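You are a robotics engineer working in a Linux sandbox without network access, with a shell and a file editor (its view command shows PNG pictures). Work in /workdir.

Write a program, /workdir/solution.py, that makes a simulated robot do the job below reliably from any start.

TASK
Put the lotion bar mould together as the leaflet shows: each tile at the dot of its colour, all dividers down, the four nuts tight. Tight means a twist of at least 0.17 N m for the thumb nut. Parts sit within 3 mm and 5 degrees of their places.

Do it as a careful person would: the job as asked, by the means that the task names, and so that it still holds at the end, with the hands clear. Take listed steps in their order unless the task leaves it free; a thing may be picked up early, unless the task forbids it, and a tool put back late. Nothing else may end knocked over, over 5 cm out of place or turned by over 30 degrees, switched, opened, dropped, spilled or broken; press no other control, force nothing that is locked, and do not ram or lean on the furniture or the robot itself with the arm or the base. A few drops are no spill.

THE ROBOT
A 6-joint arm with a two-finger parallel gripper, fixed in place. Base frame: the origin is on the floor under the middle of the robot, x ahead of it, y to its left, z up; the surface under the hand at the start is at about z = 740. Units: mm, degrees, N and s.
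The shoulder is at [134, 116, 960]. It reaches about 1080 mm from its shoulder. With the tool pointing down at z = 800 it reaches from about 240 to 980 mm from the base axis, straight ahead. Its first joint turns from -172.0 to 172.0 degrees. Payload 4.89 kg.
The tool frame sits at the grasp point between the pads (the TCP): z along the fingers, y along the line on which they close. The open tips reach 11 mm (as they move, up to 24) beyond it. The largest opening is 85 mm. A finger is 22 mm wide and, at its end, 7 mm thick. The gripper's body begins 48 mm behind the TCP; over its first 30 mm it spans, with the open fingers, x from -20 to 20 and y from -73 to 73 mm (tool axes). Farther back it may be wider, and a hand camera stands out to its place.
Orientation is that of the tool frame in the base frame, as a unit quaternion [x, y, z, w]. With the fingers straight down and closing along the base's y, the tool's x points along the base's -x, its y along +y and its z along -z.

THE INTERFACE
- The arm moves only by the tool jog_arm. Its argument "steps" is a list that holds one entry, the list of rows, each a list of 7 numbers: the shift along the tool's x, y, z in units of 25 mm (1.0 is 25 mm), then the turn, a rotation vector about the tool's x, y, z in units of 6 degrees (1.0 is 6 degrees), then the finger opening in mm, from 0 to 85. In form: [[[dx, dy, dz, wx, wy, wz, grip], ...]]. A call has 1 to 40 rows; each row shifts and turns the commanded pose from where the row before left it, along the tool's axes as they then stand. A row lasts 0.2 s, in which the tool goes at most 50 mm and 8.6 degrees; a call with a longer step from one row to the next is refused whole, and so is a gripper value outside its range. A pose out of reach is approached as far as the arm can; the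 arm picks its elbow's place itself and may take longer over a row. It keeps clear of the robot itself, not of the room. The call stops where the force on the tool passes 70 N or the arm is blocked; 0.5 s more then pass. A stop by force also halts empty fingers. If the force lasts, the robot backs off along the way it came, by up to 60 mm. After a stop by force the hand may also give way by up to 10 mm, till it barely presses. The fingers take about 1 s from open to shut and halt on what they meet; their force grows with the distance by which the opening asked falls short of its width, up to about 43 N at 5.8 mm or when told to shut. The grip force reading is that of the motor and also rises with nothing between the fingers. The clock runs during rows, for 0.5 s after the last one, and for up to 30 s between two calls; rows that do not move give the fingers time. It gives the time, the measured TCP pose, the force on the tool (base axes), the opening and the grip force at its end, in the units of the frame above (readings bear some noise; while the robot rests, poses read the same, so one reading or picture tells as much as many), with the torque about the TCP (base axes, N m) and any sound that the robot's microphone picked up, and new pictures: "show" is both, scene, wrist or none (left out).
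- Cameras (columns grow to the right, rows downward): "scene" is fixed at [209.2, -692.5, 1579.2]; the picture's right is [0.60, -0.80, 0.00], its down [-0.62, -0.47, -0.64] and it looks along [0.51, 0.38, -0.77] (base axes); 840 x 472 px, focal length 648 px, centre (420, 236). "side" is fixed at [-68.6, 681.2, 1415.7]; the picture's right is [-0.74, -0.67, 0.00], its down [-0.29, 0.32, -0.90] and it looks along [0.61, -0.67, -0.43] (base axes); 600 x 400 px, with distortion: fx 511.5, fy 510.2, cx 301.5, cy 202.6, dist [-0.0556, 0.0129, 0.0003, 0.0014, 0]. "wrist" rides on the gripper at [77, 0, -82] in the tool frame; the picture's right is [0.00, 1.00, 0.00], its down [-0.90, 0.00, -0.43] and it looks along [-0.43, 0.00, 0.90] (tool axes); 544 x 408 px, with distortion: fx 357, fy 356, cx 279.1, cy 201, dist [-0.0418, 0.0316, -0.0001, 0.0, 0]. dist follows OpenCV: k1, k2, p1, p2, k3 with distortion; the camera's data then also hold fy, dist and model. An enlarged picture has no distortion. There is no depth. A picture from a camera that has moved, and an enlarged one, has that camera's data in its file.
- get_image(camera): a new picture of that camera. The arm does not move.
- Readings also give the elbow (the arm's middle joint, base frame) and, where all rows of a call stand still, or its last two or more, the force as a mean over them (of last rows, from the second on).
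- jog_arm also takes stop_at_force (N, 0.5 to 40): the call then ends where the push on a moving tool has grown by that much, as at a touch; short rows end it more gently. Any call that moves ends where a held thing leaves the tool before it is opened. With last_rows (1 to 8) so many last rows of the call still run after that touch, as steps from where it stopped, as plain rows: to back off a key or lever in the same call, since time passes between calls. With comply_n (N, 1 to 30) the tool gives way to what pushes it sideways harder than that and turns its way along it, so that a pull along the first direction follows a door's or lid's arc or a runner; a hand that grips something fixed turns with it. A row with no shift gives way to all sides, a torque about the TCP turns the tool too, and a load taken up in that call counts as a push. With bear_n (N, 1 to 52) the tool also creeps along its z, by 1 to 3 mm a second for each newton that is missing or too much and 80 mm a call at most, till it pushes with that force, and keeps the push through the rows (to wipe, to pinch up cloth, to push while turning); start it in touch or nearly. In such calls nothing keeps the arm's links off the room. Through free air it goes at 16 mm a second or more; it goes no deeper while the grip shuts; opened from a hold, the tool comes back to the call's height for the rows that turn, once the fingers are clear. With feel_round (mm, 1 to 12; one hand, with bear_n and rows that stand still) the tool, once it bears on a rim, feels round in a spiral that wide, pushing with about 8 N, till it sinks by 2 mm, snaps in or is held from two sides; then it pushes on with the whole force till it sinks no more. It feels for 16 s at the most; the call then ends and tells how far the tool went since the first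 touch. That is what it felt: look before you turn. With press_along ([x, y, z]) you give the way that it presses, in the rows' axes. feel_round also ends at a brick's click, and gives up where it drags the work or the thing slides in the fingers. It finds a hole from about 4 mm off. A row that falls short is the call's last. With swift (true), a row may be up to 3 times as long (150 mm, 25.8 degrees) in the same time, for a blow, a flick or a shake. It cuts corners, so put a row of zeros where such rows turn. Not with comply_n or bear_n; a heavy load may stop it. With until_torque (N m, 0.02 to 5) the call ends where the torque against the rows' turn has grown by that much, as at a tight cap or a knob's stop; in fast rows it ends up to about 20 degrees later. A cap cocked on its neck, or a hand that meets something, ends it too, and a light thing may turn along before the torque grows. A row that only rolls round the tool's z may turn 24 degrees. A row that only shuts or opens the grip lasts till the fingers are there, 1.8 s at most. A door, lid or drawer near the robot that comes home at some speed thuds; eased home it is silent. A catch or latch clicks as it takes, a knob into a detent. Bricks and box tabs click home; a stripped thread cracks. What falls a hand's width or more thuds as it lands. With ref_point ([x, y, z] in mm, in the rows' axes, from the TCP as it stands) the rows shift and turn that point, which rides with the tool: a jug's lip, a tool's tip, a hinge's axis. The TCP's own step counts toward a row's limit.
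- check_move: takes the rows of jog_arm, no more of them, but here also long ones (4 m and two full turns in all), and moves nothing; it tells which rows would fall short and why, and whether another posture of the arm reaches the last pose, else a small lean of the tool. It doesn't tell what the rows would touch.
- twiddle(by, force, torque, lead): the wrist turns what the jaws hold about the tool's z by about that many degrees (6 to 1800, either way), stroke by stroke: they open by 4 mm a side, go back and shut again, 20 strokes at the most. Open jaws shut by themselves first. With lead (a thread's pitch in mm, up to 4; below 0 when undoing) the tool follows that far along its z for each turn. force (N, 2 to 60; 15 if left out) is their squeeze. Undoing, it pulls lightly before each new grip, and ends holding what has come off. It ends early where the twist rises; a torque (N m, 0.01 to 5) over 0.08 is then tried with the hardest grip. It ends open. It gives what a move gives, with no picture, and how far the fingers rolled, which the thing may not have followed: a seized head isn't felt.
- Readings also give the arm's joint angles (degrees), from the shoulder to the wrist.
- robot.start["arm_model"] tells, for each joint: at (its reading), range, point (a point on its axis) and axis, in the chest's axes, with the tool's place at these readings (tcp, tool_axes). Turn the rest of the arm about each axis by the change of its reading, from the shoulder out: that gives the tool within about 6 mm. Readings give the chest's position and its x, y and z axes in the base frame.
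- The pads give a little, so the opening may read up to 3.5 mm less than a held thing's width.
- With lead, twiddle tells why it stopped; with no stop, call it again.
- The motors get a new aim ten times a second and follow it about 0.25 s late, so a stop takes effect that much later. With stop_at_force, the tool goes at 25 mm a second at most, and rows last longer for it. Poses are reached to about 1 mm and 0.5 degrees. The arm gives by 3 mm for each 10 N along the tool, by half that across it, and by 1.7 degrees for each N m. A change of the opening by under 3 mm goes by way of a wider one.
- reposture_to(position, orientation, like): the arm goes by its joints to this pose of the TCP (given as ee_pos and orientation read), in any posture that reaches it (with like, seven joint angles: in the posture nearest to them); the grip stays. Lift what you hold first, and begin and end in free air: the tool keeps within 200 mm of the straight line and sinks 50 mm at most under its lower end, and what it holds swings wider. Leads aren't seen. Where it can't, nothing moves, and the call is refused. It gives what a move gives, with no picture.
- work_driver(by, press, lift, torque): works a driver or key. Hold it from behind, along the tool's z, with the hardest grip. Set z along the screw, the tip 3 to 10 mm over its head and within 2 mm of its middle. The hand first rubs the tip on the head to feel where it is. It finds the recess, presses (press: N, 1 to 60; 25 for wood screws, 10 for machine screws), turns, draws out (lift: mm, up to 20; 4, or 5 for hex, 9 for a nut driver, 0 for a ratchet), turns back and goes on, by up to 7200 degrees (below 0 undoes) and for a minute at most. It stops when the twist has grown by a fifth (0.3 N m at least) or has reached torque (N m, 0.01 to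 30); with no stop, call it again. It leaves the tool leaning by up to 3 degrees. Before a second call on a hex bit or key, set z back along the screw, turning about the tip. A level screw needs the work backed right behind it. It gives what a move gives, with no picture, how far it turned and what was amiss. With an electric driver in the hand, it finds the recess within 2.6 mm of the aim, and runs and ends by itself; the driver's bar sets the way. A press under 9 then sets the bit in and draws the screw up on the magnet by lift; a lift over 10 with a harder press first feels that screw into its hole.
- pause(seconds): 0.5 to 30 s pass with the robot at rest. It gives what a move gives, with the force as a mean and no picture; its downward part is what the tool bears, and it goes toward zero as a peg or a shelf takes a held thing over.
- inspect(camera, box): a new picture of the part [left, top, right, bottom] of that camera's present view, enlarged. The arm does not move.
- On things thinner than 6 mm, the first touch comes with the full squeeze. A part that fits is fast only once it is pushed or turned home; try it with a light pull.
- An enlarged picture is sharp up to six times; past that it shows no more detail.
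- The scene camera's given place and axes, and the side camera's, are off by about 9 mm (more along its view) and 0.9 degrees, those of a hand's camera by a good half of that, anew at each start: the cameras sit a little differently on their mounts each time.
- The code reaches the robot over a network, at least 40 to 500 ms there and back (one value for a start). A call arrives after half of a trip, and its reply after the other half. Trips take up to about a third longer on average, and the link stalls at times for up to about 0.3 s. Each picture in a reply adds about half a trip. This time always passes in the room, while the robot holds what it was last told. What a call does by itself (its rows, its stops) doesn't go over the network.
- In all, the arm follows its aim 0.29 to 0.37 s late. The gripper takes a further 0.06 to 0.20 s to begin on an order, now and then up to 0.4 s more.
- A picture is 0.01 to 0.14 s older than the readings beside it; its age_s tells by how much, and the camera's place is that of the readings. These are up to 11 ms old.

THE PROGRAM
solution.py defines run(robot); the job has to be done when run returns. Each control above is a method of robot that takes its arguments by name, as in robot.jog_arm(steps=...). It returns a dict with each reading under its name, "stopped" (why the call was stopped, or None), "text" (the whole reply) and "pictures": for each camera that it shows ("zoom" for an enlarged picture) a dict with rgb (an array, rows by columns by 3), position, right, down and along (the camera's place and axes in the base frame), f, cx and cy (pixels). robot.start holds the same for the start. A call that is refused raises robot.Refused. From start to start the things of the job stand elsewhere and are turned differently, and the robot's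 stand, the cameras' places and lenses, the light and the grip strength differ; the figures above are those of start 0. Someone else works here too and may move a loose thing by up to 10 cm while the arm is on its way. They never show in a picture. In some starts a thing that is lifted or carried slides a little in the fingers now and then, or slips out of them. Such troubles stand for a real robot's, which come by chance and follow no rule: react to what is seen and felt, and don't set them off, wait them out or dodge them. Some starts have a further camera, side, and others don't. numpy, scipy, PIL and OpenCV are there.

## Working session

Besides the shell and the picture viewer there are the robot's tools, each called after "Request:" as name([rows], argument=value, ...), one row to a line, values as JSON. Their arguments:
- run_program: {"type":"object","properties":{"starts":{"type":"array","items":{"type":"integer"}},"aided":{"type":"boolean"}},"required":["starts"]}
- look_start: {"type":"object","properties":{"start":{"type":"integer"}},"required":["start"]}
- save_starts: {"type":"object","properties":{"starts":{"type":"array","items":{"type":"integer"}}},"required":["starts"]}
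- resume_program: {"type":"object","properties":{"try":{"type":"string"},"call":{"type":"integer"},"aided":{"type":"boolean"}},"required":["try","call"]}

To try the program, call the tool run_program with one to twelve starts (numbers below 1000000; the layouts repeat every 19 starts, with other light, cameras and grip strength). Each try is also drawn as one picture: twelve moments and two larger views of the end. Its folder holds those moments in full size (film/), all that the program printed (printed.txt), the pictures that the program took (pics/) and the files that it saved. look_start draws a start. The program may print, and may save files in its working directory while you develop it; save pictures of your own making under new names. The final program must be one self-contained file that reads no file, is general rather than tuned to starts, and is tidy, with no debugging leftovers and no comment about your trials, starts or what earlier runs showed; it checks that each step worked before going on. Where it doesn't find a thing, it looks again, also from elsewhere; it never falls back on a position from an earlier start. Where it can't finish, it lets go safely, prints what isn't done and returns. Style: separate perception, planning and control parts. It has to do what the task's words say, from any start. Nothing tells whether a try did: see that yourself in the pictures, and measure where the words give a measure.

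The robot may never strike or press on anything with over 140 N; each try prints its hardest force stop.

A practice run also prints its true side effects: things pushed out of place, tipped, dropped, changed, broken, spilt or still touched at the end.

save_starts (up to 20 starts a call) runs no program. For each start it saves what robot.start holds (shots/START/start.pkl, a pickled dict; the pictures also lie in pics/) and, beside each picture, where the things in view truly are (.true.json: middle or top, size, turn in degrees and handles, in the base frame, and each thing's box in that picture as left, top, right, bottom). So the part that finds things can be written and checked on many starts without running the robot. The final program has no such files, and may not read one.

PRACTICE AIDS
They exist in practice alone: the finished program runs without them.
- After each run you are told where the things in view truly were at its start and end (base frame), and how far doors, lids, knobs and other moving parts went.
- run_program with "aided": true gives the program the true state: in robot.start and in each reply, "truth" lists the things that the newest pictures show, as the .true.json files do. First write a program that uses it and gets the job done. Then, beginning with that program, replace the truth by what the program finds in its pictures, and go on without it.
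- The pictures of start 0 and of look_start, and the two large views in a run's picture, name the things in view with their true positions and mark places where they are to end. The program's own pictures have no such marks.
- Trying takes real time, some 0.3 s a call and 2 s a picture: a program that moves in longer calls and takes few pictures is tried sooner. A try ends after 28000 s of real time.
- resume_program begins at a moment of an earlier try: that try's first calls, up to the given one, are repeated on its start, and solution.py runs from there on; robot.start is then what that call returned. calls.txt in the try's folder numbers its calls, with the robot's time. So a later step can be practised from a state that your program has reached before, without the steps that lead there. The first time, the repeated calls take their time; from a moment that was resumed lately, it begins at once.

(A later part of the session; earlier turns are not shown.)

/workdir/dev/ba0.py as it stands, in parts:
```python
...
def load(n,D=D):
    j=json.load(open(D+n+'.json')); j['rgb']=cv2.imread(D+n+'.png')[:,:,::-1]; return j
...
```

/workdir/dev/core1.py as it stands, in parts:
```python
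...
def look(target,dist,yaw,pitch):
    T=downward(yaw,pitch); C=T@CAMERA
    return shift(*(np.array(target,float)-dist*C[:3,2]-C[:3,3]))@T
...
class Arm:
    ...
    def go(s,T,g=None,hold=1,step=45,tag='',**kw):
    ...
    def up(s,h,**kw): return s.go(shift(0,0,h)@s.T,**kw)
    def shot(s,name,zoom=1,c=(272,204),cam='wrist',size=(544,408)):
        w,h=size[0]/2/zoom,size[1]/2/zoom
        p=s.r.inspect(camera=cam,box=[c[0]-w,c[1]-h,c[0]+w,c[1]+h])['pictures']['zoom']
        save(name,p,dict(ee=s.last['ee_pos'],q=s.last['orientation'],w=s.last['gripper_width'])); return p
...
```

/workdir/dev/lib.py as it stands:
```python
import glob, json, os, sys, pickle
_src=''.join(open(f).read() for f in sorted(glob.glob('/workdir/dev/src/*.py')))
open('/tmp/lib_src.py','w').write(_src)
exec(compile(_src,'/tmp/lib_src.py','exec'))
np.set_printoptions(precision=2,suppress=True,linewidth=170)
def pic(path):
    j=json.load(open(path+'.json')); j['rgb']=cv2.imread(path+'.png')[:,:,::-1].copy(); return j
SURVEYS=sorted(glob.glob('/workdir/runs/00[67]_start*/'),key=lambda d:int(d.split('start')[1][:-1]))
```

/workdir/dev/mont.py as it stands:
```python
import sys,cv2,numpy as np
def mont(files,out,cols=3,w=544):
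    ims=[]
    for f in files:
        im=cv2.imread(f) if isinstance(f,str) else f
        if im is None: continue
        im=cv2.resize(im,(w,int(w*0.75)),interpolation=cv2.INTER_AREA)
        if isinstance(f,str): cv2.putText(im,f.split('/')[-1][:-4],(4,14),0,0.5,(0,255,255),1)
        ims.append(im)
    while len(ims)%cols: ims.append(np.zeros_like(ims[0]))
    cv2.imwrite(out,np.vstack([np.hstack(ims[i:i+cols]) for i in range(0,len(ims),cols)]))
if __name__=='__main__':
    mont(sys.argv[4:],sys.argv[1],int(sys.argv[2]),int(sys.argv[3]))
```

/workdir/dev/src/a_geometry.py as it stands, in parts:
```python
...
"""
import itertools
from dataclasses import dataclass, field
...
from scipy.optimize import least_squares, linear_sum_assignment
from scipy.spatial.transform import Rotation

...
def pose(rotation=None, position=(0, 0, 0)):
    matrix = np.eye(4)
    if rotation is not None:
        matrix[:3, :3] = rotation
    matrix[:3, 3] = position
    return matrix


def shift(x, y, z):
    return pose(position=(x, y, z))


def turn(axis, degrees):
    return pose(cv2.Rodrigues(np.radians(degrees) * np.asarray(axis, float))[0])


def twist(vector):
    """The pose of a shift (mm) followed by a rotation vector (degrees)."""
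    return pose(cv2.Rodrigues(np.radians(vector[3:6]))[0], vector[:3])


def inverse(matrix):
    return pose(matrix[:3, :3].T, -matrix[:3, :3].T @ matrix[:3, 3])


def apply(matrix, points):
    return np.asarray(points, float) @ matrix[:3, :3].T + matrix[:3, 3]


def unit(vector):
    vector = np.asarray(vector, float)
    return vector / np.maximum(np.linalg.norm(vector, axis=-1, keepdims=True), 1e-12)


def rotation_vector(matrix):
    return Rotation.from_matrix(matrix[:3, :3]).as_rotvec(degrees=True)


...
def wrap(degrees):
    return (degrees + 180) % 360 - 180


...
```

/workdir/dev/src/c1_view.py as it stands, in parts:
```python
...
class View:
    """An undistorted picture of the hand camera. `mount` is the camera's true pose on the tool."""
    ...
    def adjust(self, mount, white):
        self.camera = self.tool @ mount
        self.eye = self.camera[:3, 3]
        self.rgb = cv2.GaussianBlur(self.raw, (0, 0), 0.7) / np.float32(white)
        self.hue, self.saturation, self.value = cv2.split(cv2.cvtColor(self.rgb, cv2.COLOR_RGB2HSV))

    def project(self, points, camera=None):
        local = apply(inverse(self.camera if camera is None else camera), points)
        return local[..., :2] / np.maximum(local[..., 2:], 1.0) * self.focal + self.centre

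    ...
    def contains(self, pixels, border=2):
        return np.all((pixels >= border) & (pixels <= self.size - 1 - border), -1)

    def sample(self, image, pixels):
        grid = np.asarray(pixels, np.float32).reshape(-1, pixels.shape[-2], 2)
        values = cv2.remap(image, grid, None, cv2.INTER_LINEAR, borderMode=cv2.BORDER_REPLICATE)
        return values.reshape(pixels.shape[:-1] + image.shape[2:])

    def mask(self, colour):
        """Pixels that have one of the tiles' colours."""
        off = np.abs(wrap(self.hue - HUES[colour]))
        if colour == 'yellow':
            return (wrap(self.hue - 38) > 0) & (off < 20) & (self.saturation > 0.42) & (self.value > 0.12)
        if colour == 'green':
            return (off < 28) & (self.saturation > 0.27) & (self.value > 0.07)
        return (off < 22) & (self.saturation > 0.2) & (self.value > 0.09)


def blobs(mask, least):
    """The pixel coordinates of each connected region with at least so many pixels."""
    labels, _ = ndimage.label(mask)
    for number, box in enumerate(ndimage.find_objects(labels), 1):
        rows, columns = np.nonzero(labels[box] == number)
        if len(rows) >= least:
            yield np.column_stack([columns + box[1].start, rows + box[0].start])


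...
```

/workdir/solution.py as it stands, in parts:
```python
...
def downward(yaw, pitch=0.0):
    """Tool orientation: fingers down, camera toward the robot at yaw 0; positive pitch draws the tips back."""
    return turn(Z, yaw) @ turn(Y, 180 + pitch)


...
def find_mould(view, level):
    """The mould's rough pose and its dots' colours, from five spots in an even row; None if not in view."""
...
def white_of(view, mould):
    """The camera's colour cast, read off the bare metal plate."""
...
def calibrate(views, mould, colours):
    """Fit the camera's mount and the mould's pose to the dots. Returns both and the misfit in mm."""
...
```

View /tmp/m2.png

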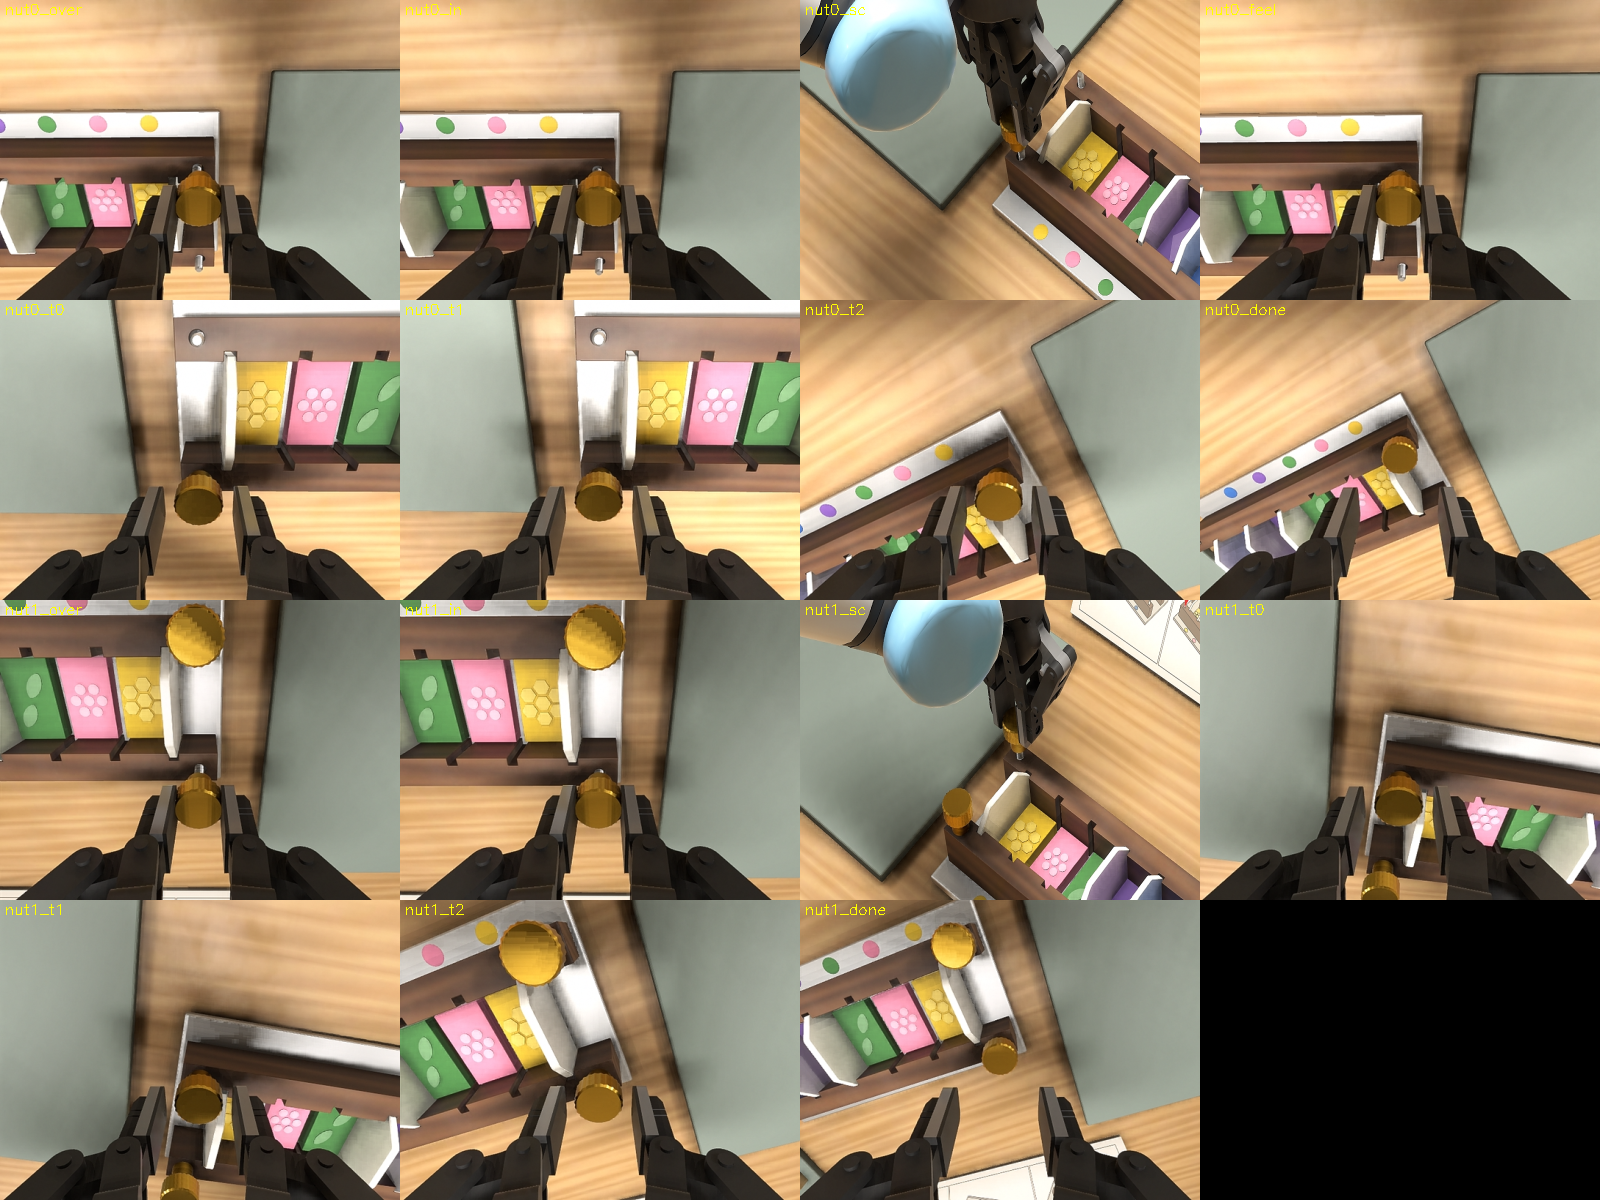

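```bash
cd /workdir/dev && sed -i 's/^from scipy.spatial.transform import Rotation/from scipy.spatial import ConvexHull\nfrom scipy.spatial.transform import Rotation/' src/a_geometry.py && cat > src/b_models.py <<'E'
# ======================================================================================================
# Models: the hand, the mould and its parts
# ======================================================================================================

class Solid:
    """A convex piece of a body."""

    def __init__(self, corners):
        self.corners = np.asarray(corners, float)
        hull = ConvexHull(self.corners)
        self.planes = np.unique(hull.equations.round(5), axis=0)
        self.edges = []
        for face, (vertices, neighbours) in enumerate(zip(hull.simplices, hull.neighbors)):
            for opposite, other in enumerate(neighbours):
                normals = hull.equations[[face, other], :3]
                if face < other and normals[0] @ normals[1] < 0.9995:
                    self.edges.append((*self.corners[np.delete(vertices, opposite)], normals))

    def distance(self, points):
        """Signed distance of points from the surface, somewhat short off edges and corners."""
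        return (points @ self.planes[:, :3].T + self.planes[:, 3]).max(-1)

    def hides(self, points, eye, margin):
        """Whether the solid, grown by the margin, lies between each point and the eye."""
        near = points @ self.planes[:, :3].T + self.planes[:, 3] - margin
        far = self.planes[:, :3] @ eye + self.planes[:, 3] - margin
        crossing = near / np.where(near == far, 1e-9, near - far)
        enter = np.where(near > 0, np.where(far > 0, 2, crossing), 0).max(1)
        leave = np.where((near <= 0) & (far > 0), crossing, 1).min(1)
        return enter < leave


def box(xs, ys, zs):
    return Solid(list(itertools.product(xs, ys, zs)))


def lathe(profile, sides=24, at=(0, 0)):
    """A round solid from (radius, height) pairs."""
    angles = np.linspace(0, 2 * np.pi, sides, endpoint=False)
    return Solid([(at[0] + r * np.cos(a), at[1] + r * np.sin(a), z) for r, z in profile for a in angles])


class Shape:
    """A body made of convex solids, with points along its edges."""

    def __init__(self, solids, spacing=2.5):
        self.solids = solids
        self.corners = np.vstack([solid.corners for solid in solids])
        self.radius = np.linalg.norm(self.corners, axis=1).max()
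        points, tangents, normals = [], [], []
        for solid in solids:
            for start, end, pair in solid.edges:
                length = np.linalg.norm(end - start)
                if length < 1.4:
                    continue
                count = max(int(round(length / (spacing if length > 8 else 1.6))), 1)
                shares = (np.arange(count) + 1) / (count + 1)
                along = start + shares[:, None] * (end - start)
                for other in solids:
                    along = along if other is solid else along[other.distance(along) > 0.01]
                points += list(along)
                tangents += [(end - start) / length] * len(along)
                normals += [pair] * len(along)
        self.points, self.tangents, self.normals = np.array(points), np.array(tangents), np.array(normals)
        self.sharp = np.einsum('ni,ni->n', self.normals[:, 0], self.normals[:, 1]) < 0.8

    def distance(self, points):
        return np.min([solid.distance(points) for solid in self.solids], 0)

    def bottom(self, frame):
        return apply(frame, self.corners)[:, 2].min()

    def top(self, frame):
        return apply(frame, self.corners)[:, 2].max()


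TABLE_HEIGHT = 740.0
MAT_THICKNESS = 9.0
CAMERA = pose(Rotation.from_matrix(np.array([[0, 1, 0], [-0.9032, 0, -0.4293], [-0.4293, 0, 0.9032]]).T).as_matrix(),
              (77, 0, -82))

# The mould's frame lies in the middle of the plate's top, with x across the plate, away from the dots.
PLATE = np.array([136.0, 250.0, 8.0])
PITCH = 37.0
DOT_RADIUS = 6.5
DOTS = np.array([[-59.0, PITCH * k, 0] for k in range(-2, 3)])
HUES = {'yellow': 47, 'green': 115, 'blue': 216, 'purple': 270, 'pink': 343}
STUDS = [(-39.0, -109.2), (39.0, 109.2), (-39.0, 109.2), (39.0, -109.2)]
STUD_HEIGHT = 44.0
GROOVES = PITCH * (np.arange(6) - 2.5)


def wall_shape():
    ends = np.concatenate([[-120], np.add.outer(GROOVES, [-3.2, 3.2]).ravel(), [120]]).reshape(-1, 2)
    return Shape([box((-120, 120), (-10, 5.2), (-16.5, 16.5))] + [box(xs, (5.2, 10), (-16.5, 16.5)) for xs in ends], 5)


def divider_shape():
    outline = [(32.5, -23.5), (32.5, 10.5), (17.5, 23.5)]
    return Shape([Solid([(side * x, y, z) for x, z in outline for side in (-1, 1) for y in (-2.5, 2.5)])])


TILE = Shape([box((-15.5, 15.5), (-27, 27), (-5, 5))])
WALL = wall_shape()
DIVIDER = divider_shape()
NUT = Shape([lathe([(7.5, -13), (7.5, 0)]), lathe([(12.5, 0), (12.5, 11.8), (11.5, 12.8)])])


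def tip_reach(opening):
    """How far the finger tips stand out beyond the TCP."""
    link = 57.15
    return 24 - link + np.sqrt(link ** 2 - (opening / 2 - 6.2) ** 2)


@functools.lru_cache(maxsize=None)
def finger_solids(opening):
    """Pad, finger back and links of both fingers, in the tool frame."""
    tip, half, solids = tip_reach(opening), opening / 2, []
    for side in (-1, 1):
        links = [(half + 1, tip - 38), (half + 14, tip - 33), (half + 31, tip - 42), (half + 33, tip - 52),
                 (max(half + 28, 62), -72), (44, -95), (6, -76)]
        solids += [box((-11, 11), (side * half, side * (half + 7)), (tip - 38, tip)),
                   box((-11, 11), (side * (half + 7), side * (half + 13.5)), (tip - 38, tip - 6)),
                   Solid([(x, side * y, z) for x in (-19, 19) for y, z in links])]
    return solids


E
sed -i 's/^import itertools/import functools\nimport itertools/' src/a_geometry.py
cat > src/c2_fit.py <<'E'


def visible_edges(view, shape, frame, screens):
    """Indices of the shape's edge points that show in a view, and which of them lie on its outline.

    `screens` are pairs of solids and their pose that may stand in the way.
    """
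    eye = apply(inverse(frame), view.eye)
    facing = np.einsum('nki,ni->nk', shape.normals, unit(eye - shape.points))
    outline = (facing > 0).sum(1) == 1
    shown = outline | (shape.sharp & (facing.min(1) > 0.08))
    shown &= view.contains(view.project(apply(frame, shape.points)), 4)
    indices = np.nonzero(shown)[0]
    for solid in shape.solids if len(shape.solids) > 1 else []:
        indices = indices[~solid.hides(shape.points[indices], eye, -0.05)]
    for solids, place, margin in screens:
        local, eye = apply(inverse(place) @ frame, shape.points), apply(inverse(place), view.eye)
        for solid in solids:
            indices = indices[~solid.hides(local[indices], eye, margin)]
    return indices, outline[indices]


def edge_offsets(view, shape, frame, indices, outline, colour, reach):
    """For each edge point: pixel, outward normal, pixels per mm, and offset and strength of the picture's edge."""
    points = apply(frame, shape.points[indices])
    pixels = view.project(points)
    tangents = unit(view.project(points + 0.1 * shape.tangents[indices] @ frame[:3, :3].T) - pixels)
    normals = tangents[:, ::-1] * [1, -1]
    outward = view.project(points + 0.1 * shape.normals[indices].sum(1) @ frame[:3, :3].T) - pixels
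    normals *= np.where(np.sum(outward * normals, 1) < 0, -1, 1)[:, None]
    scales = view.focal / apply(inverse(view.camera), points)[:, 2]
    sigma = np.maximum(reach * scales, 1.0)[:, None]
    steps = np.arange(-np.ceil(2.5 * sigma.max() + 3), np.ceil(2.5 * sigma.max() + 3.1), 0.5)
    lines = pixels[:, None] + steps[:, None] * normals[:, None]
    spread = np.clip(0.6 * scales, 1, 3)[:, None, None] * tangents[:, None]
    profiles = np.mean([view.sample(view.rgb, lines + k * spread) for k in (-1, -0.5, 0, 0.5, 1)], 0)
    slope = np.linalg.norm(np.gradient(profiles, 0.5, axis=1), axis=2)
    strength = np.tanh(slope / (0.06 * profiles.max(2) + 0.006))
    peak = (slope > np.roll(slope, 1, 1)) & (slope >= np.roll(slope, -1, 1))
    peak &= slope > 0.5 * ndimage.maximum_filter1d(slope, 13, axis=1)
    likeness = view.sample(view.likeness(colour), lines)
    inside, outside = np.roll(likeness, 5, 1), np.roll(likeness, -5, 1)
    fitting = (0.3 + inside) * np.where(outline[:, None], 1.3 - 0.8 * outside, 0.3 + outside)
    merit = peak * strength * fitting * np.exp(-0.5 * (steps / sigma) ** 2)
    best, rows = merit[:, 1:-1].argmax(1) + 1, np.arange(len(points))
    before, at, after = (slope[rows, best + k] for k in (-1, 0, 1))
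    offsets = steps[best] + 0.5 * np.clip(0.5 * (before - after) / np.minimum(before - 2 * at + after, -1e-9), -1, 1)
    return pixels, normals, scales, offsets, strength[rows, best] * (merit[rows, best] > 0.01)


def fit_edges(views, shape, colour, frame, slack, screens=(), reaches=(2.5, 1.5, 1.0, 0.6, 0.4, 0.3), axes=None):
    """Move a pose until the shape's edges lie on those of the pictures.

    `slack` is how far the pose is expected to be off, as a shift and a turn along `axes` (by default the base's).
    Returns the pose and the share of its visible edges that the pictures confirm.
    """
    pivot = pose(None if axes is None else axes[:3, :3], frame[:3, 3])
    rest, values, confirmed = inverse(pivot) @ frame, np.zeros(6), 0.0
    stiffness = 1 / np.square(np.maximum(slack, 1e-3))
    for reach in (*reaches, reaches[-1]):
        frame, blocks = pivot @ twist(values) @ rest, []
        for view in views:
            indices, outline = visible_edges(view, shape, frame, [view.fingers(), *screens])
            if len(indices) < 3:
                continue
            pixels, normals, scales, offsets, strength = edge_offsets(view, shape, frame, indices, outline, colour, reach)
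            moved = [view.project(apply(pivot @ twist(values + step) @ rest, shape.points[indices])) - pixels
                     for step in 0.01 * np.eye(6)]
            jacobian = np.einsum('kni,ni->nk', moved, normals) / 0.01 / scales[:, None]
            blocks.append((jacobian, offsets / scales, strength, np.hypot(0.15, 0.5 / scales)))
        if not blocks:
            return frame, 0.0
        jacobian, offsets, strength, noise = (np.concatenate(column) for column in zip(*blocks))
        step = np.zeros(6)
        for width in (1.5, 1.0, 0.7, 0.5, 0.5):
            misfit = offsets - jacobian @ step
            weights = 0.1 * strength / noise ** 2 / (1 + (misfit / np.maximum(width * reach, noise)) ** 2) ** 2
            step = np.linalg.solve(jacobian.T @ (jacobian * weights[:, None]) + np.diag(stiffness),
                                   jacobian.T @ (weights * offsets) - stiffness * values)
        values += step
        confirmed = np.mean(strength * np.exp(-0.5 * ((offsets - jacobian @ step) / (1.5 * noise)) ** 2))
    return pivot @ twist(values) @ rest, confirmed
E
python - <<'E'
s=open('/workdir/dev/src/c1_view.py').read()
i=s.index("    def mask(self, colour):"); j=s.index("def blobs")
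s=s[:i]+'''    def likeness(self, colour):
        """How well each pixel fits a named colour, from 0 to 1."""
        if colour not in self.maps:
            self.maps[colour] = colour_likeness(colour, self.hue, self.saturation, self.value)
        return self.maps[colour]

    def mask(self, colour):
        return self.likeness(colour) > 0.5

    def fingers(self):
        return finger_solids(round(self.opening)), self.tool, 0.6


def ramp(values, zero, one):
    return np.clip((values - zero) / (one - zero), 0, 1)


def colour_likeness(colour, hue, saturation, value):
    """Soft colour classes for pictures whose cast has been taken out."""
    hue = wrap(hue - 60) + 60
    if colour == 'brown':
        terms = [ramp(hue, 29, 25), ramp(hue, 0, 8), ramp(saturation, 0.14, 0.24), ramp(value, 0.8, 0.6)]
        side = [ramp(hue, 36, 30), ramp(hue, 0, 8), ramp(saturation, 0.25, 0.35), ramp(value, 0.27, 0.2)]
        return np.maximum(np.min(terms, 0), np.min(side, 0))
    if colour == 'white':
        terms = [ramp(saturation, 0.26, 0.18), ramp(value, 0.25, 0.4),
                 np.maximum(ramp(np.abs(hue - 130), 50, 75), ramp(saturation, 0.04, 0.02))]
    elif colour in ('yellow', 'brass'):
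        terms = [ramp(hue + 40 * (saturation - 0.5), 36, 41), ramp(hue, 75, 65), ramp(saturation, 0.35, 0.48),
                 ramp(value, 0.06, 0.12)]
    else:
        off = np.abs(wrap(hue - HUES[colour]))
        terms = [ramp(off, 30, 20), ramp(saturation, *((0.2, 0.3) if colour == 'green' else (0.14, 0.24))),
                 ramp(value, 0.04, 0.09)]
    return np.min(terms, 0)


'''+s[j:]
s=s.replace("        self.hue, self.saturation, self.value = cv2.split(cv2.cvtColor(self.rgb, cv2.COLOR_RGB2HSV))\n","        self.hue, self.saturation, self.value = cv2.split(cv2.cvtColor(self.rgb, cv2.COLOR_RGB2HSV))\n        self.maps = {}\n")
open('/workdir/dev/src/c1_view.py','w').write(s)
E
cat >> lib.py <<'E'
from mont import mont
def overlay(view,items,reach=0.4,up=2,crop=None,gam=0.7):
    im=(255*np.clip(view.rgb[:,:,::-1],0,1)**gam).astype(np.uint8); im=cv2.resize(im,None,fx=up,fy=up,interpolation=cv2.INTER_CUBIC)
    allp=[]
    for it in items:
        shape,colour,frame=it[:3]; scr=list(it[3]) if len(it)>3 else []
        idx,out=visible_edges(view,shape,frame,[view.fingers()]+scr)
        if len(idx)<3: continue
        px,n,sc,off,st=edge_offsets(view,shape,frame,idx,out,colour,reach); allp.append(px)
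        for p,nn,s,o,w in zip(px,n,sc,off,st):
            q=((p+0.5)*up-0.5); ok=w>0.3 and abs(o)<np.hypot(0.15*s,0.5)*2
            cv2.circle(im,tuple((q*16).astype(int)),16,(0,255,0) if ok else (0,0,255),-1,cv2.LINE_AA,4)
    if crop and allp:
        P=np.vstack(allp)*up; c=(P.min(0)+P.max(0))/2; h=max((np.ptp(P,axis=0)/[4,3]).max()*0.5*crop,20)
        im=cv2.getRectSubPix(im,(int(8*h),int(6*h)),tuple(map(float,c)))
    return im
def label(im,t,w=500):
    im=cv2.resize(im,(w,int(w*.75)),interpolation=cv2.INTER_AREA); cv2.putText(im,t,(3,14),0,0.45,(0,255,255),1); return im
E
cat > t_fit.py <<'E'
from lib import *
import time
mount,m,w,cols=pickle.load(open('/workdir/runs/010_start0/cal.pkl','rb'))
A='/workdir/runs/010_start0/';B='/workdir/runs/011_start0/'
def V(p): j=pic(p); return View(j,mount,w,j['w'])
off=np.array([0.06,1.0,0.2]); ims=[]
for nm,shape,col,T,ps in [('purple',TILE,'purple',shift(633,-453,754)@turn(Z,90),[A+'purple_pre',A+'purple_grip']),('green',TILE,'green',shift(708,-488,754)@turn(Z,90),[A+'green_pre',A+'green_grip']),
   ('wall',WALL,'brown',shift(723,-42,765.5),[B+'wall0_pre',B+'wall0_grip',A+'w0',A+'w1']),('div',DIVIDER,'white',shift(798,-509,772.5),[B+'div2_pre',B+'div1_pre',B+'div1_grip',B+'div2_grip']),('nut',NUT,'brass',shift(633,102,762),[B+'nut0_pre',B+'nut0_grip',A+'w0',A+'w1'])]:
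    vs=[V(p) for p in ps]; T=shift(*off)@T; t=time.time()
    F,q=fit_edges(vs,shape,col,T,[5,5,5,3,3,5])
    print(nm,F[:3,3]-T[:3,3],rotation_vector(F@inverse(T)),q,time.time()-t)
    ims+=[label(overlay(v,[(shape,col,F)],crop=1.3),nm,400) for v in vs]
mont(ims,'/tmp/m1.png',4,400)
E
python t_fit.py
```

```text
purple [ 0.29 -0.02  0.96] [-1.66  0.    0.3 ] 0.8827653074985936 0.4091489315032959
green [0.35 0.46 0.45] [-1.49  0.08  0.16] 0.8543920245667277 0.11270380020141602
wall [ 0.13  0.05 -0.21] [0.29 0.05 0.13] 0.7789515829715661 0.3341798782348633
div [ 0.46  0.67 -0.42] [-0.51 -1.04 -0.06] 0.6712928709476804 0.21774744987487793
nut [ 0.4   0.88 -0.37] [ 0.7  -0.02  0.03] 0.5657673555030395 0.2433149814605713
```

View /tmp/m1.png

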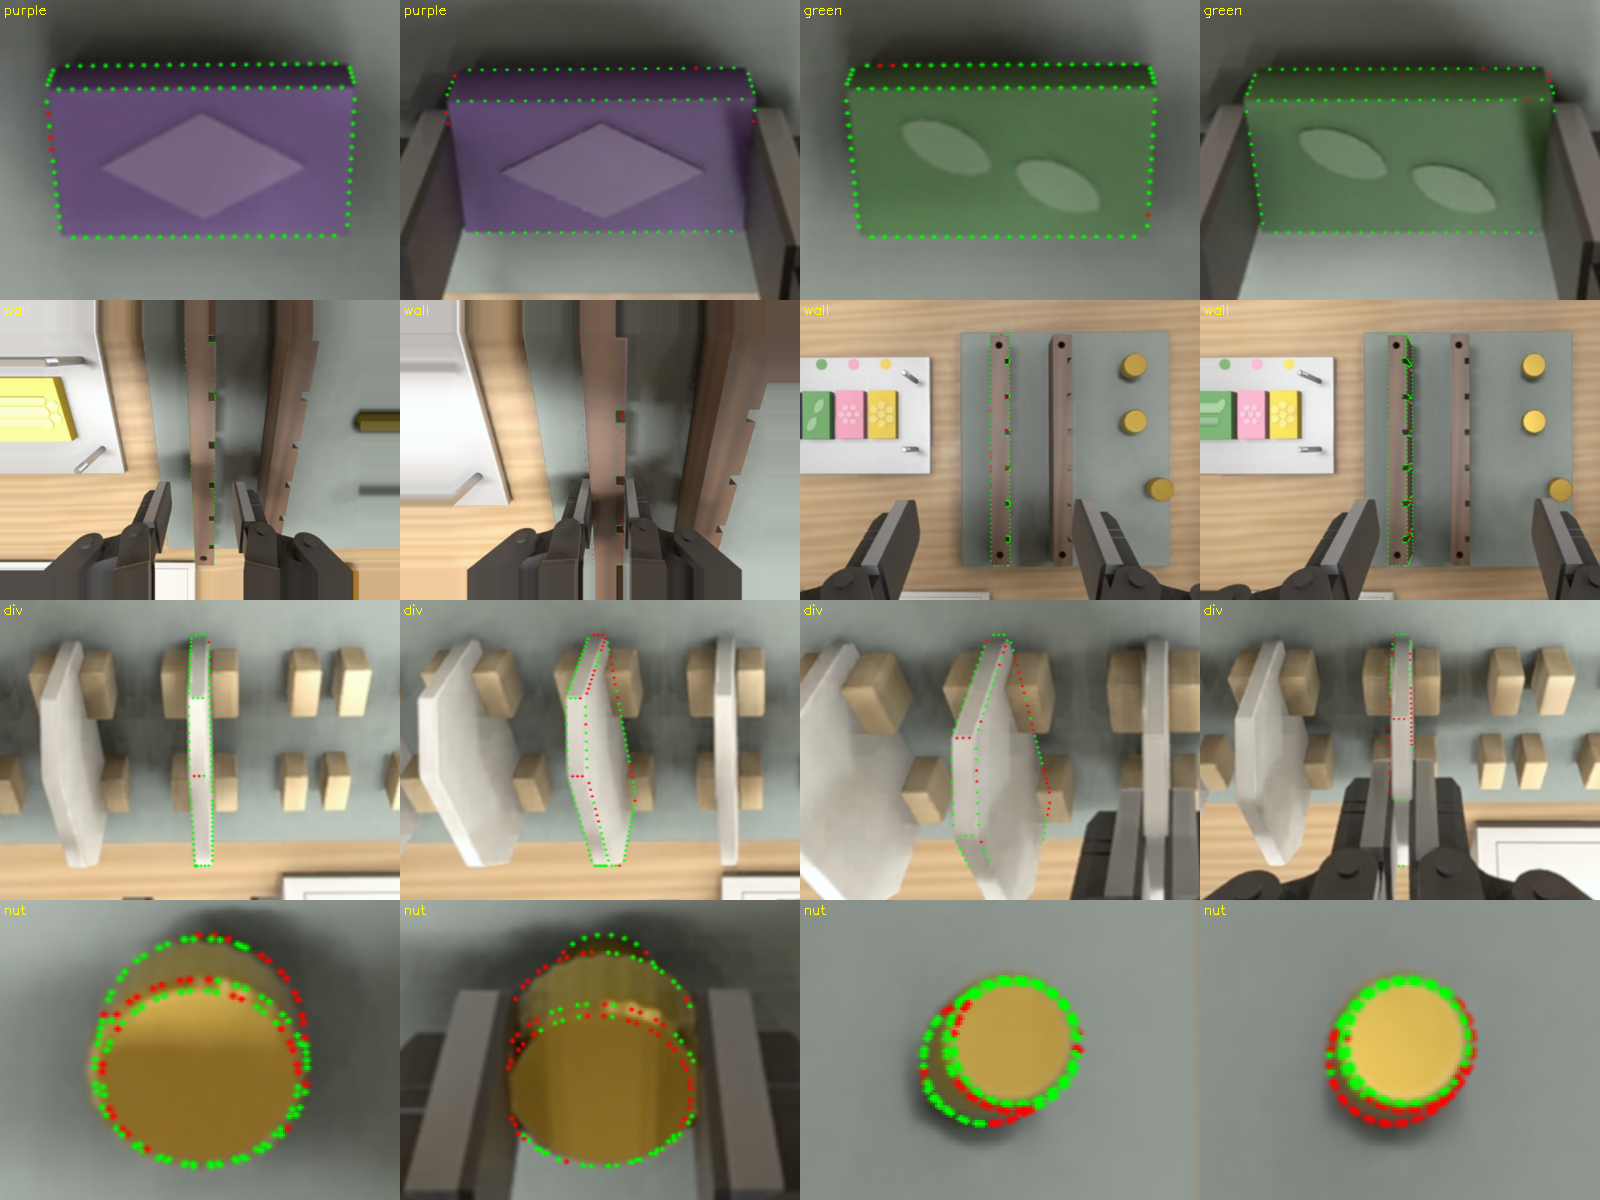

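```bash
cd /workdir && python - <<'E'
import json
for t in json.load(open('runs/006_start24/truth.json')): print(t['name'],t['centre'],{k:v for k,v in t.items() if k not in('name','centre','box','boxes')})
E
cat > dev/x_run.py <<'E'
def run(robot):
    global SC
    SC=robot.start['pictures']['scene']
    a=Arm(robot); tr=robot.start['truth']
    a.go(shift(520,-200,1130)@downward(0,10)); v=View(a.shot('o0'))
    m,cols=find_mould(v,748); w=white_of(v,m); vs=[]
    for i,(d,y,p,z) in enumerate([(330,0,10,2.5),(240,0,30,1.8),(300,75,15,1.8),(240,0,-25,1.8),(300,-75,15,1.8),(250,-40,-15,1.8)]):
        a.go(look(apply(m,DOTS[2]),d,y,p)); vs.append(View(a.shot(f'c{i}',z),white=w))
    mount,m,e=calibrate(vs,m,cols)
    pickle.dump((mount,m,w,cols),open('cal.pkl','wb')); json.dump(tr,open('truth.json','w'))
    def lk(P,d,y,p):
        T=downward(y,p); C=T@mount
        return shift(*(np.array(P,float)-d*C[:3,2]-C[:3,3]))@T
    def series(nm,P,z,d=200,views=((0,25),(0,-10),(0,-30),(45,-20),(90,0),(90,-25),(-45,-20),(-90,-25),(-90,10))):
        a.up(max(0,900-a.T[2,3]))
        for i,(y,p) in enumerate(views):
            if y==-45: a.go(lk(P,d+30,0,10))
            a.go(lk(P,d,y,p)); a.shot(f'{nm}{i}',z,(279,201))
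    def near(n): return min([t for t in tr if n in t['name']],key=lambda t:np.hypot(t['centre'][0]-500,t['centre'][1]))['centre']
    series('tile',near('tile'),3); series('div',near('divider'),3); series('nut',near('nut'),5.5)
    series('stud',apply(m,[-39,-109,25]),5); series('studb',apply(m,[39,109,25]),5); series('mould',m[:3,3],1.2,290)
    for k,t in enumerate([t for t in tr if 'wall' in t['name']]):
        series(f'wall{k}_',t['centre'],1.3,280,((0,25),(0,-25),(60,-20),(90,-25),(-45,-20),(-90,-25)))
    a.up(900-a.T[2,3]); P=apply(m,[-80,0,0])
    a.go(shift(P[0],P[1],900)@downward(90),0); a.go(shift(P[0],P[1],743+24)@downward(90),step=20)
    for k in range(8):
        a.go(shift(1.2,0,0)@a.T,hold=2,tag='push')
        if np.linalg.norm(a.last['wrist_force'])>18: break
    a.go(shift(-5,0,100)@a.T); a.go(lk(m[:3,3],300,0,20),85); a.shot('after')
E
cat dev/src/*.py dev/core1.py dev/x_run.py > solution.py
```

```text
mould base [583.0, -198.0, 766.0] {'size': [250.0, 136.0, 52.0], 'yaw': -90.0, 'tilt': 0, 'foot_top_z': [740.0, 792.0]}
purple stamp tile [517.0, -452.0, 754.0] {'size': [31.0, 54.0, 11.0], 'yaw': -83.0, 'tilt': 0, 'foot_top_z': [749.0, 760.0]}
yellow stamp tile [527.0, -527.0, 754.0] {'size': [31.0, 54.0, 11.0], 'yaw': -83.0, 'tilt': 0, 'foot_top_z': [749.0, 760.0]}
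blue stamp tile [537.0, -601.0, 754.0] {'size': [31.0, 54.0, 11.0], 'yaw': -83.0, 'tilt': 0, 'foot_top_z': [749.0, 760.0]}
green stamp tile [596.0, -477.0, 754.0] {'size': [31.0, 54.0, 11.0], 'yaw': -83.0, 'tilt': 0, 'foot_top_z': [749.0, 760.0]}
pink stamp tile [606.0, -557.0, 754.0] {'size': [31.0, 54.0, 11.0], 'yaw': -83.0, 'tilt': 0, 'foot_top_z': [749.0, 760.0]}
grooved wall [713.0, -185.0, 756.0] {'size': [240.0, 20.0, 33.0], 'yaw': 83.0, 'tilt': 0, 'foot_top_z': [740.0, 773.0]}
grooved wall [775.0, 204.0, 750.0] {'size': [240.0, 20.0, 33.0], 'yaw': 114.0, 'tilt': 90, 'foot_top_z': [740.0, 760.0]}
divider plate [678.0, -411.0, 772.0] {'size': [5.0, 65.0, 47.0], 'yaw': -83.0, 'tilt': 0, 'foot_top_z': [749.0, 796.0]}
divider plate [683.0, -449.0, 772.0] {'size': [5.0, 65.0, 47.0], 'yaw': -83.0, 'tilt': 0, 'foot_top_z': [749.0, 796.0]}
divider plate [688.0, -487.0, 772.0] {'size': [5.0, 65.0, 47.0], 'yaw': -83.0, 'tilt': 0, 'foot_top_z': [749.0, 796.0]}
divider plate [693.0, -524.0, 772.0] {'size': [5.0, 65.0, 47.0], 'yaw': -83.0, 'tilt': 0, 'foot_top_z': [749.0, 796.0]}
divider plate [698.0, -562.0, 772.0] {'size': [5.0, 65.0, 47.0], 'yaw': -83.0, 'tilt': 0, 'foot_top_z': [749.0, 796.0]}
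divider plate [703.0, -600.0, 772.0] {'size': [5.0, 65.0, 47.0], 'yaw': -83.0, 'tilt': 0, 'foot_top_z': [749.0, 796.0]}
thumb nut [521.0, 151.0, 762.0] {'size': [25.0, 25.0, 26.0], 'yaw': -180.0, 'tilt': 0, 'foot_top_z': [749.0, 774.0]}
thumb nut [581.0, 151.0, 762.0] {'size': [25.0, 25.0, 26.0], 'yaw': -180.0, 'tilt': 0, 'foot_top_z': [749.0, 774.0]}
```

Request:
run_program(starts=[24], aided=true)

```text
start 24: the program ran to its end; ended at 233 s after 176 calls; force stops 0; side effects: none; picture: runs/013_start24/film.png
truly, at the start (base frame, mm): mould base middle [583.0, -198.0, 766.0], turned -90.0 degrees; purple stamp tile middle [517.0, -452.0, 754.0], turned -83.0 degrees; yellow stamp tile middle [527.0, -527.0, 754.0], turned -83.0 degrees; blue stamp tile middle [537.0, -601.0, 754.0], turned -83.0 degrees; green stamp tile middle [596.0, -477.0, 754.0], turned -83.0 degrees; pink stamp tile middle [606.0, -557.0, 754.0], turned -83.0 degrees; grooved wall middle [713.0, -185.0, 756.0], turned 83.0 degrees; grooved wall middle [775.0, 204.0, 750.0], turned 114.0 degrees; divider plate middle [678.0, -411.0, 772.0], turned -83.0 degrees; divider plate middle [683.0, -449.0, 772.0], turned -83.0 degrees; divider plate middle [688.0, -487.0, 772.0], turned -83.0 degrees; divider plate middle [693.0, -524.0, 772.0], turned -83.0 degrees; divider plate middle [698.0, -562.0, 772.0], turned -83.0 degrees; divider plate middle [703.0, -600.0, 772.0], turned -83.0 degrees; thumb nut middle [521.0, 151.0, 762.0], turned -180.0 degrees; thumb nut middle [581.0, 151.0, 762.0], turned -180.0 degrees
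truly, at the end (base frame, mm): mould base middle [583.0, -198.0, 766.0], turned -90.0 degrees; purple stamp tile middle [517.0, -452.0, 754.0], turned -83.0 degrees; yellow stamp tile middle [527.0, -527.0, 754.0], turned -83.0 degrees; blue stamp tile middle [537.0, -601.0, 754.0], turned -83.0 degrees; green stamp tile middle [596.0, -477.0, 754.0], turned -83.0 degrees; pink stamp tile middle [606.0, -557.0, 754.0], turned -83.0 degrees; grooved wall middle [713.0, -185.0, 756.0], turned 83.0 degrees; grooved wall middle [775.0, 204.0, 750.0], turned 114.0 degrees; divider plate middle [678.0, -411.0, 772.0], turned -83.0 degrees; divider plate middle [683.0, -449.0, 772.0], turned -83.0 degrees; divider plate middle [688.0, -487.0, 772.0], turned -83.0 degrees; divider plate middle [693.0, -524.0, 772.0], turned -83.0 degrees; divider plate middle [698.0, -562.0, 772.0], turned -83.0 degrees; divider plate middle [703.0, -600.0, 772.0], turned -83.0 degrees; thumb nut middle [521.0, 151.0, 762.0], turned -180.0 degrees; thumb nut middle [581.0, 151.0, 762.0], turned -180.0 degrees
```

```bash
cd /workdir && grep -E "push|short|stopped" runs/013_start24/log.txt | cut -c1-200; python dev/mont.py /tmp/m1.png 4 400 runs/013_start24/wall1_?.png runs/013_start24/{div{0,3,5,7},nut{0,2,5},stud{2,5},tile2}.png
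```

```text
 go [ 502.  -197.7  900. ] err [149.8 266.9   2.2] 96.7 F [0.0, 0.2, -0.8] [-0.01, 0.03, 0.01] w 0.0 28.5 t 213.8  ['out of reach, approached as far as the arm can: row 11 (row 11: joint 6 at its end 
 go [ 502.  -197.7  767. ] err [147.8 263.1 133.5] 96.3 F [-0.1, 0.6, 0.2] [0.02, 0.02, 0.0] w 0.0 28.8 t 214.7  ['out of reach, approached as far as the arm can: row 1 (row 1: joint 6 at its end (1 i
push go [651.   65.4 900.5] err [ 0.3  0.3 -0.9] 0.0 F [-0.4, -0.4, 0.7] [0.02, -0.03, 0.03] w 0.0 28.4 t 216.0  []
push go [652.3  65.5 900.3] err [-1.   0.2 -0.7] 0.0 F [0.0, 0.7, 0.3] [0.02, -0.01, 0.04] w 0.0 28.2 t 217.3  []
push go [653.3  65.5 900.2] err [-0.6  0.4 -0.3] 0.0 F [0.5, 0.7, 0.6] [-0.02, 0.0, -0.02] w 0.0 28.6 t 218.6  []
push go [654.4  65.6 900.1] err [-0.9  1.  -1.6] 0.0 F [0.3, -0.5, -0.5] [-0.01, -0.01, -0.02] w 0.0 29.2 t 219.9  []
push go [655.4  65.8 899.8] err [-0.5  1.  -1.1] 0.0 F [-0.5, 0.5, 0.1] [-0.01, 0.0, 0.01] w 0.0 29.0 t 221.2  []
push go [656.5  66.  899.6] err [-0.3  0.8 -0.9] 0.0 F [-0.2, -0.8, 1.1] [0.01, -0.03, 0.02] w 0.0 28.6 t 222.5  []
push go [657.6  66.2 899.4] err [ 0.1  0.7 -0.6] 0.0 F [0.1, -0.3, 0.9] [-0.03, 0.06, 0.01] w 0.0 28.5 t 223.8  []
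push go [658.8  66.3 899.3] err [-0.2  0.1 -0.6] 0.0 F [-0.7, 0.5, 0.0] [-0.01, 0.0, -0.02] w 0.0 29.2 t 225.3  []
```

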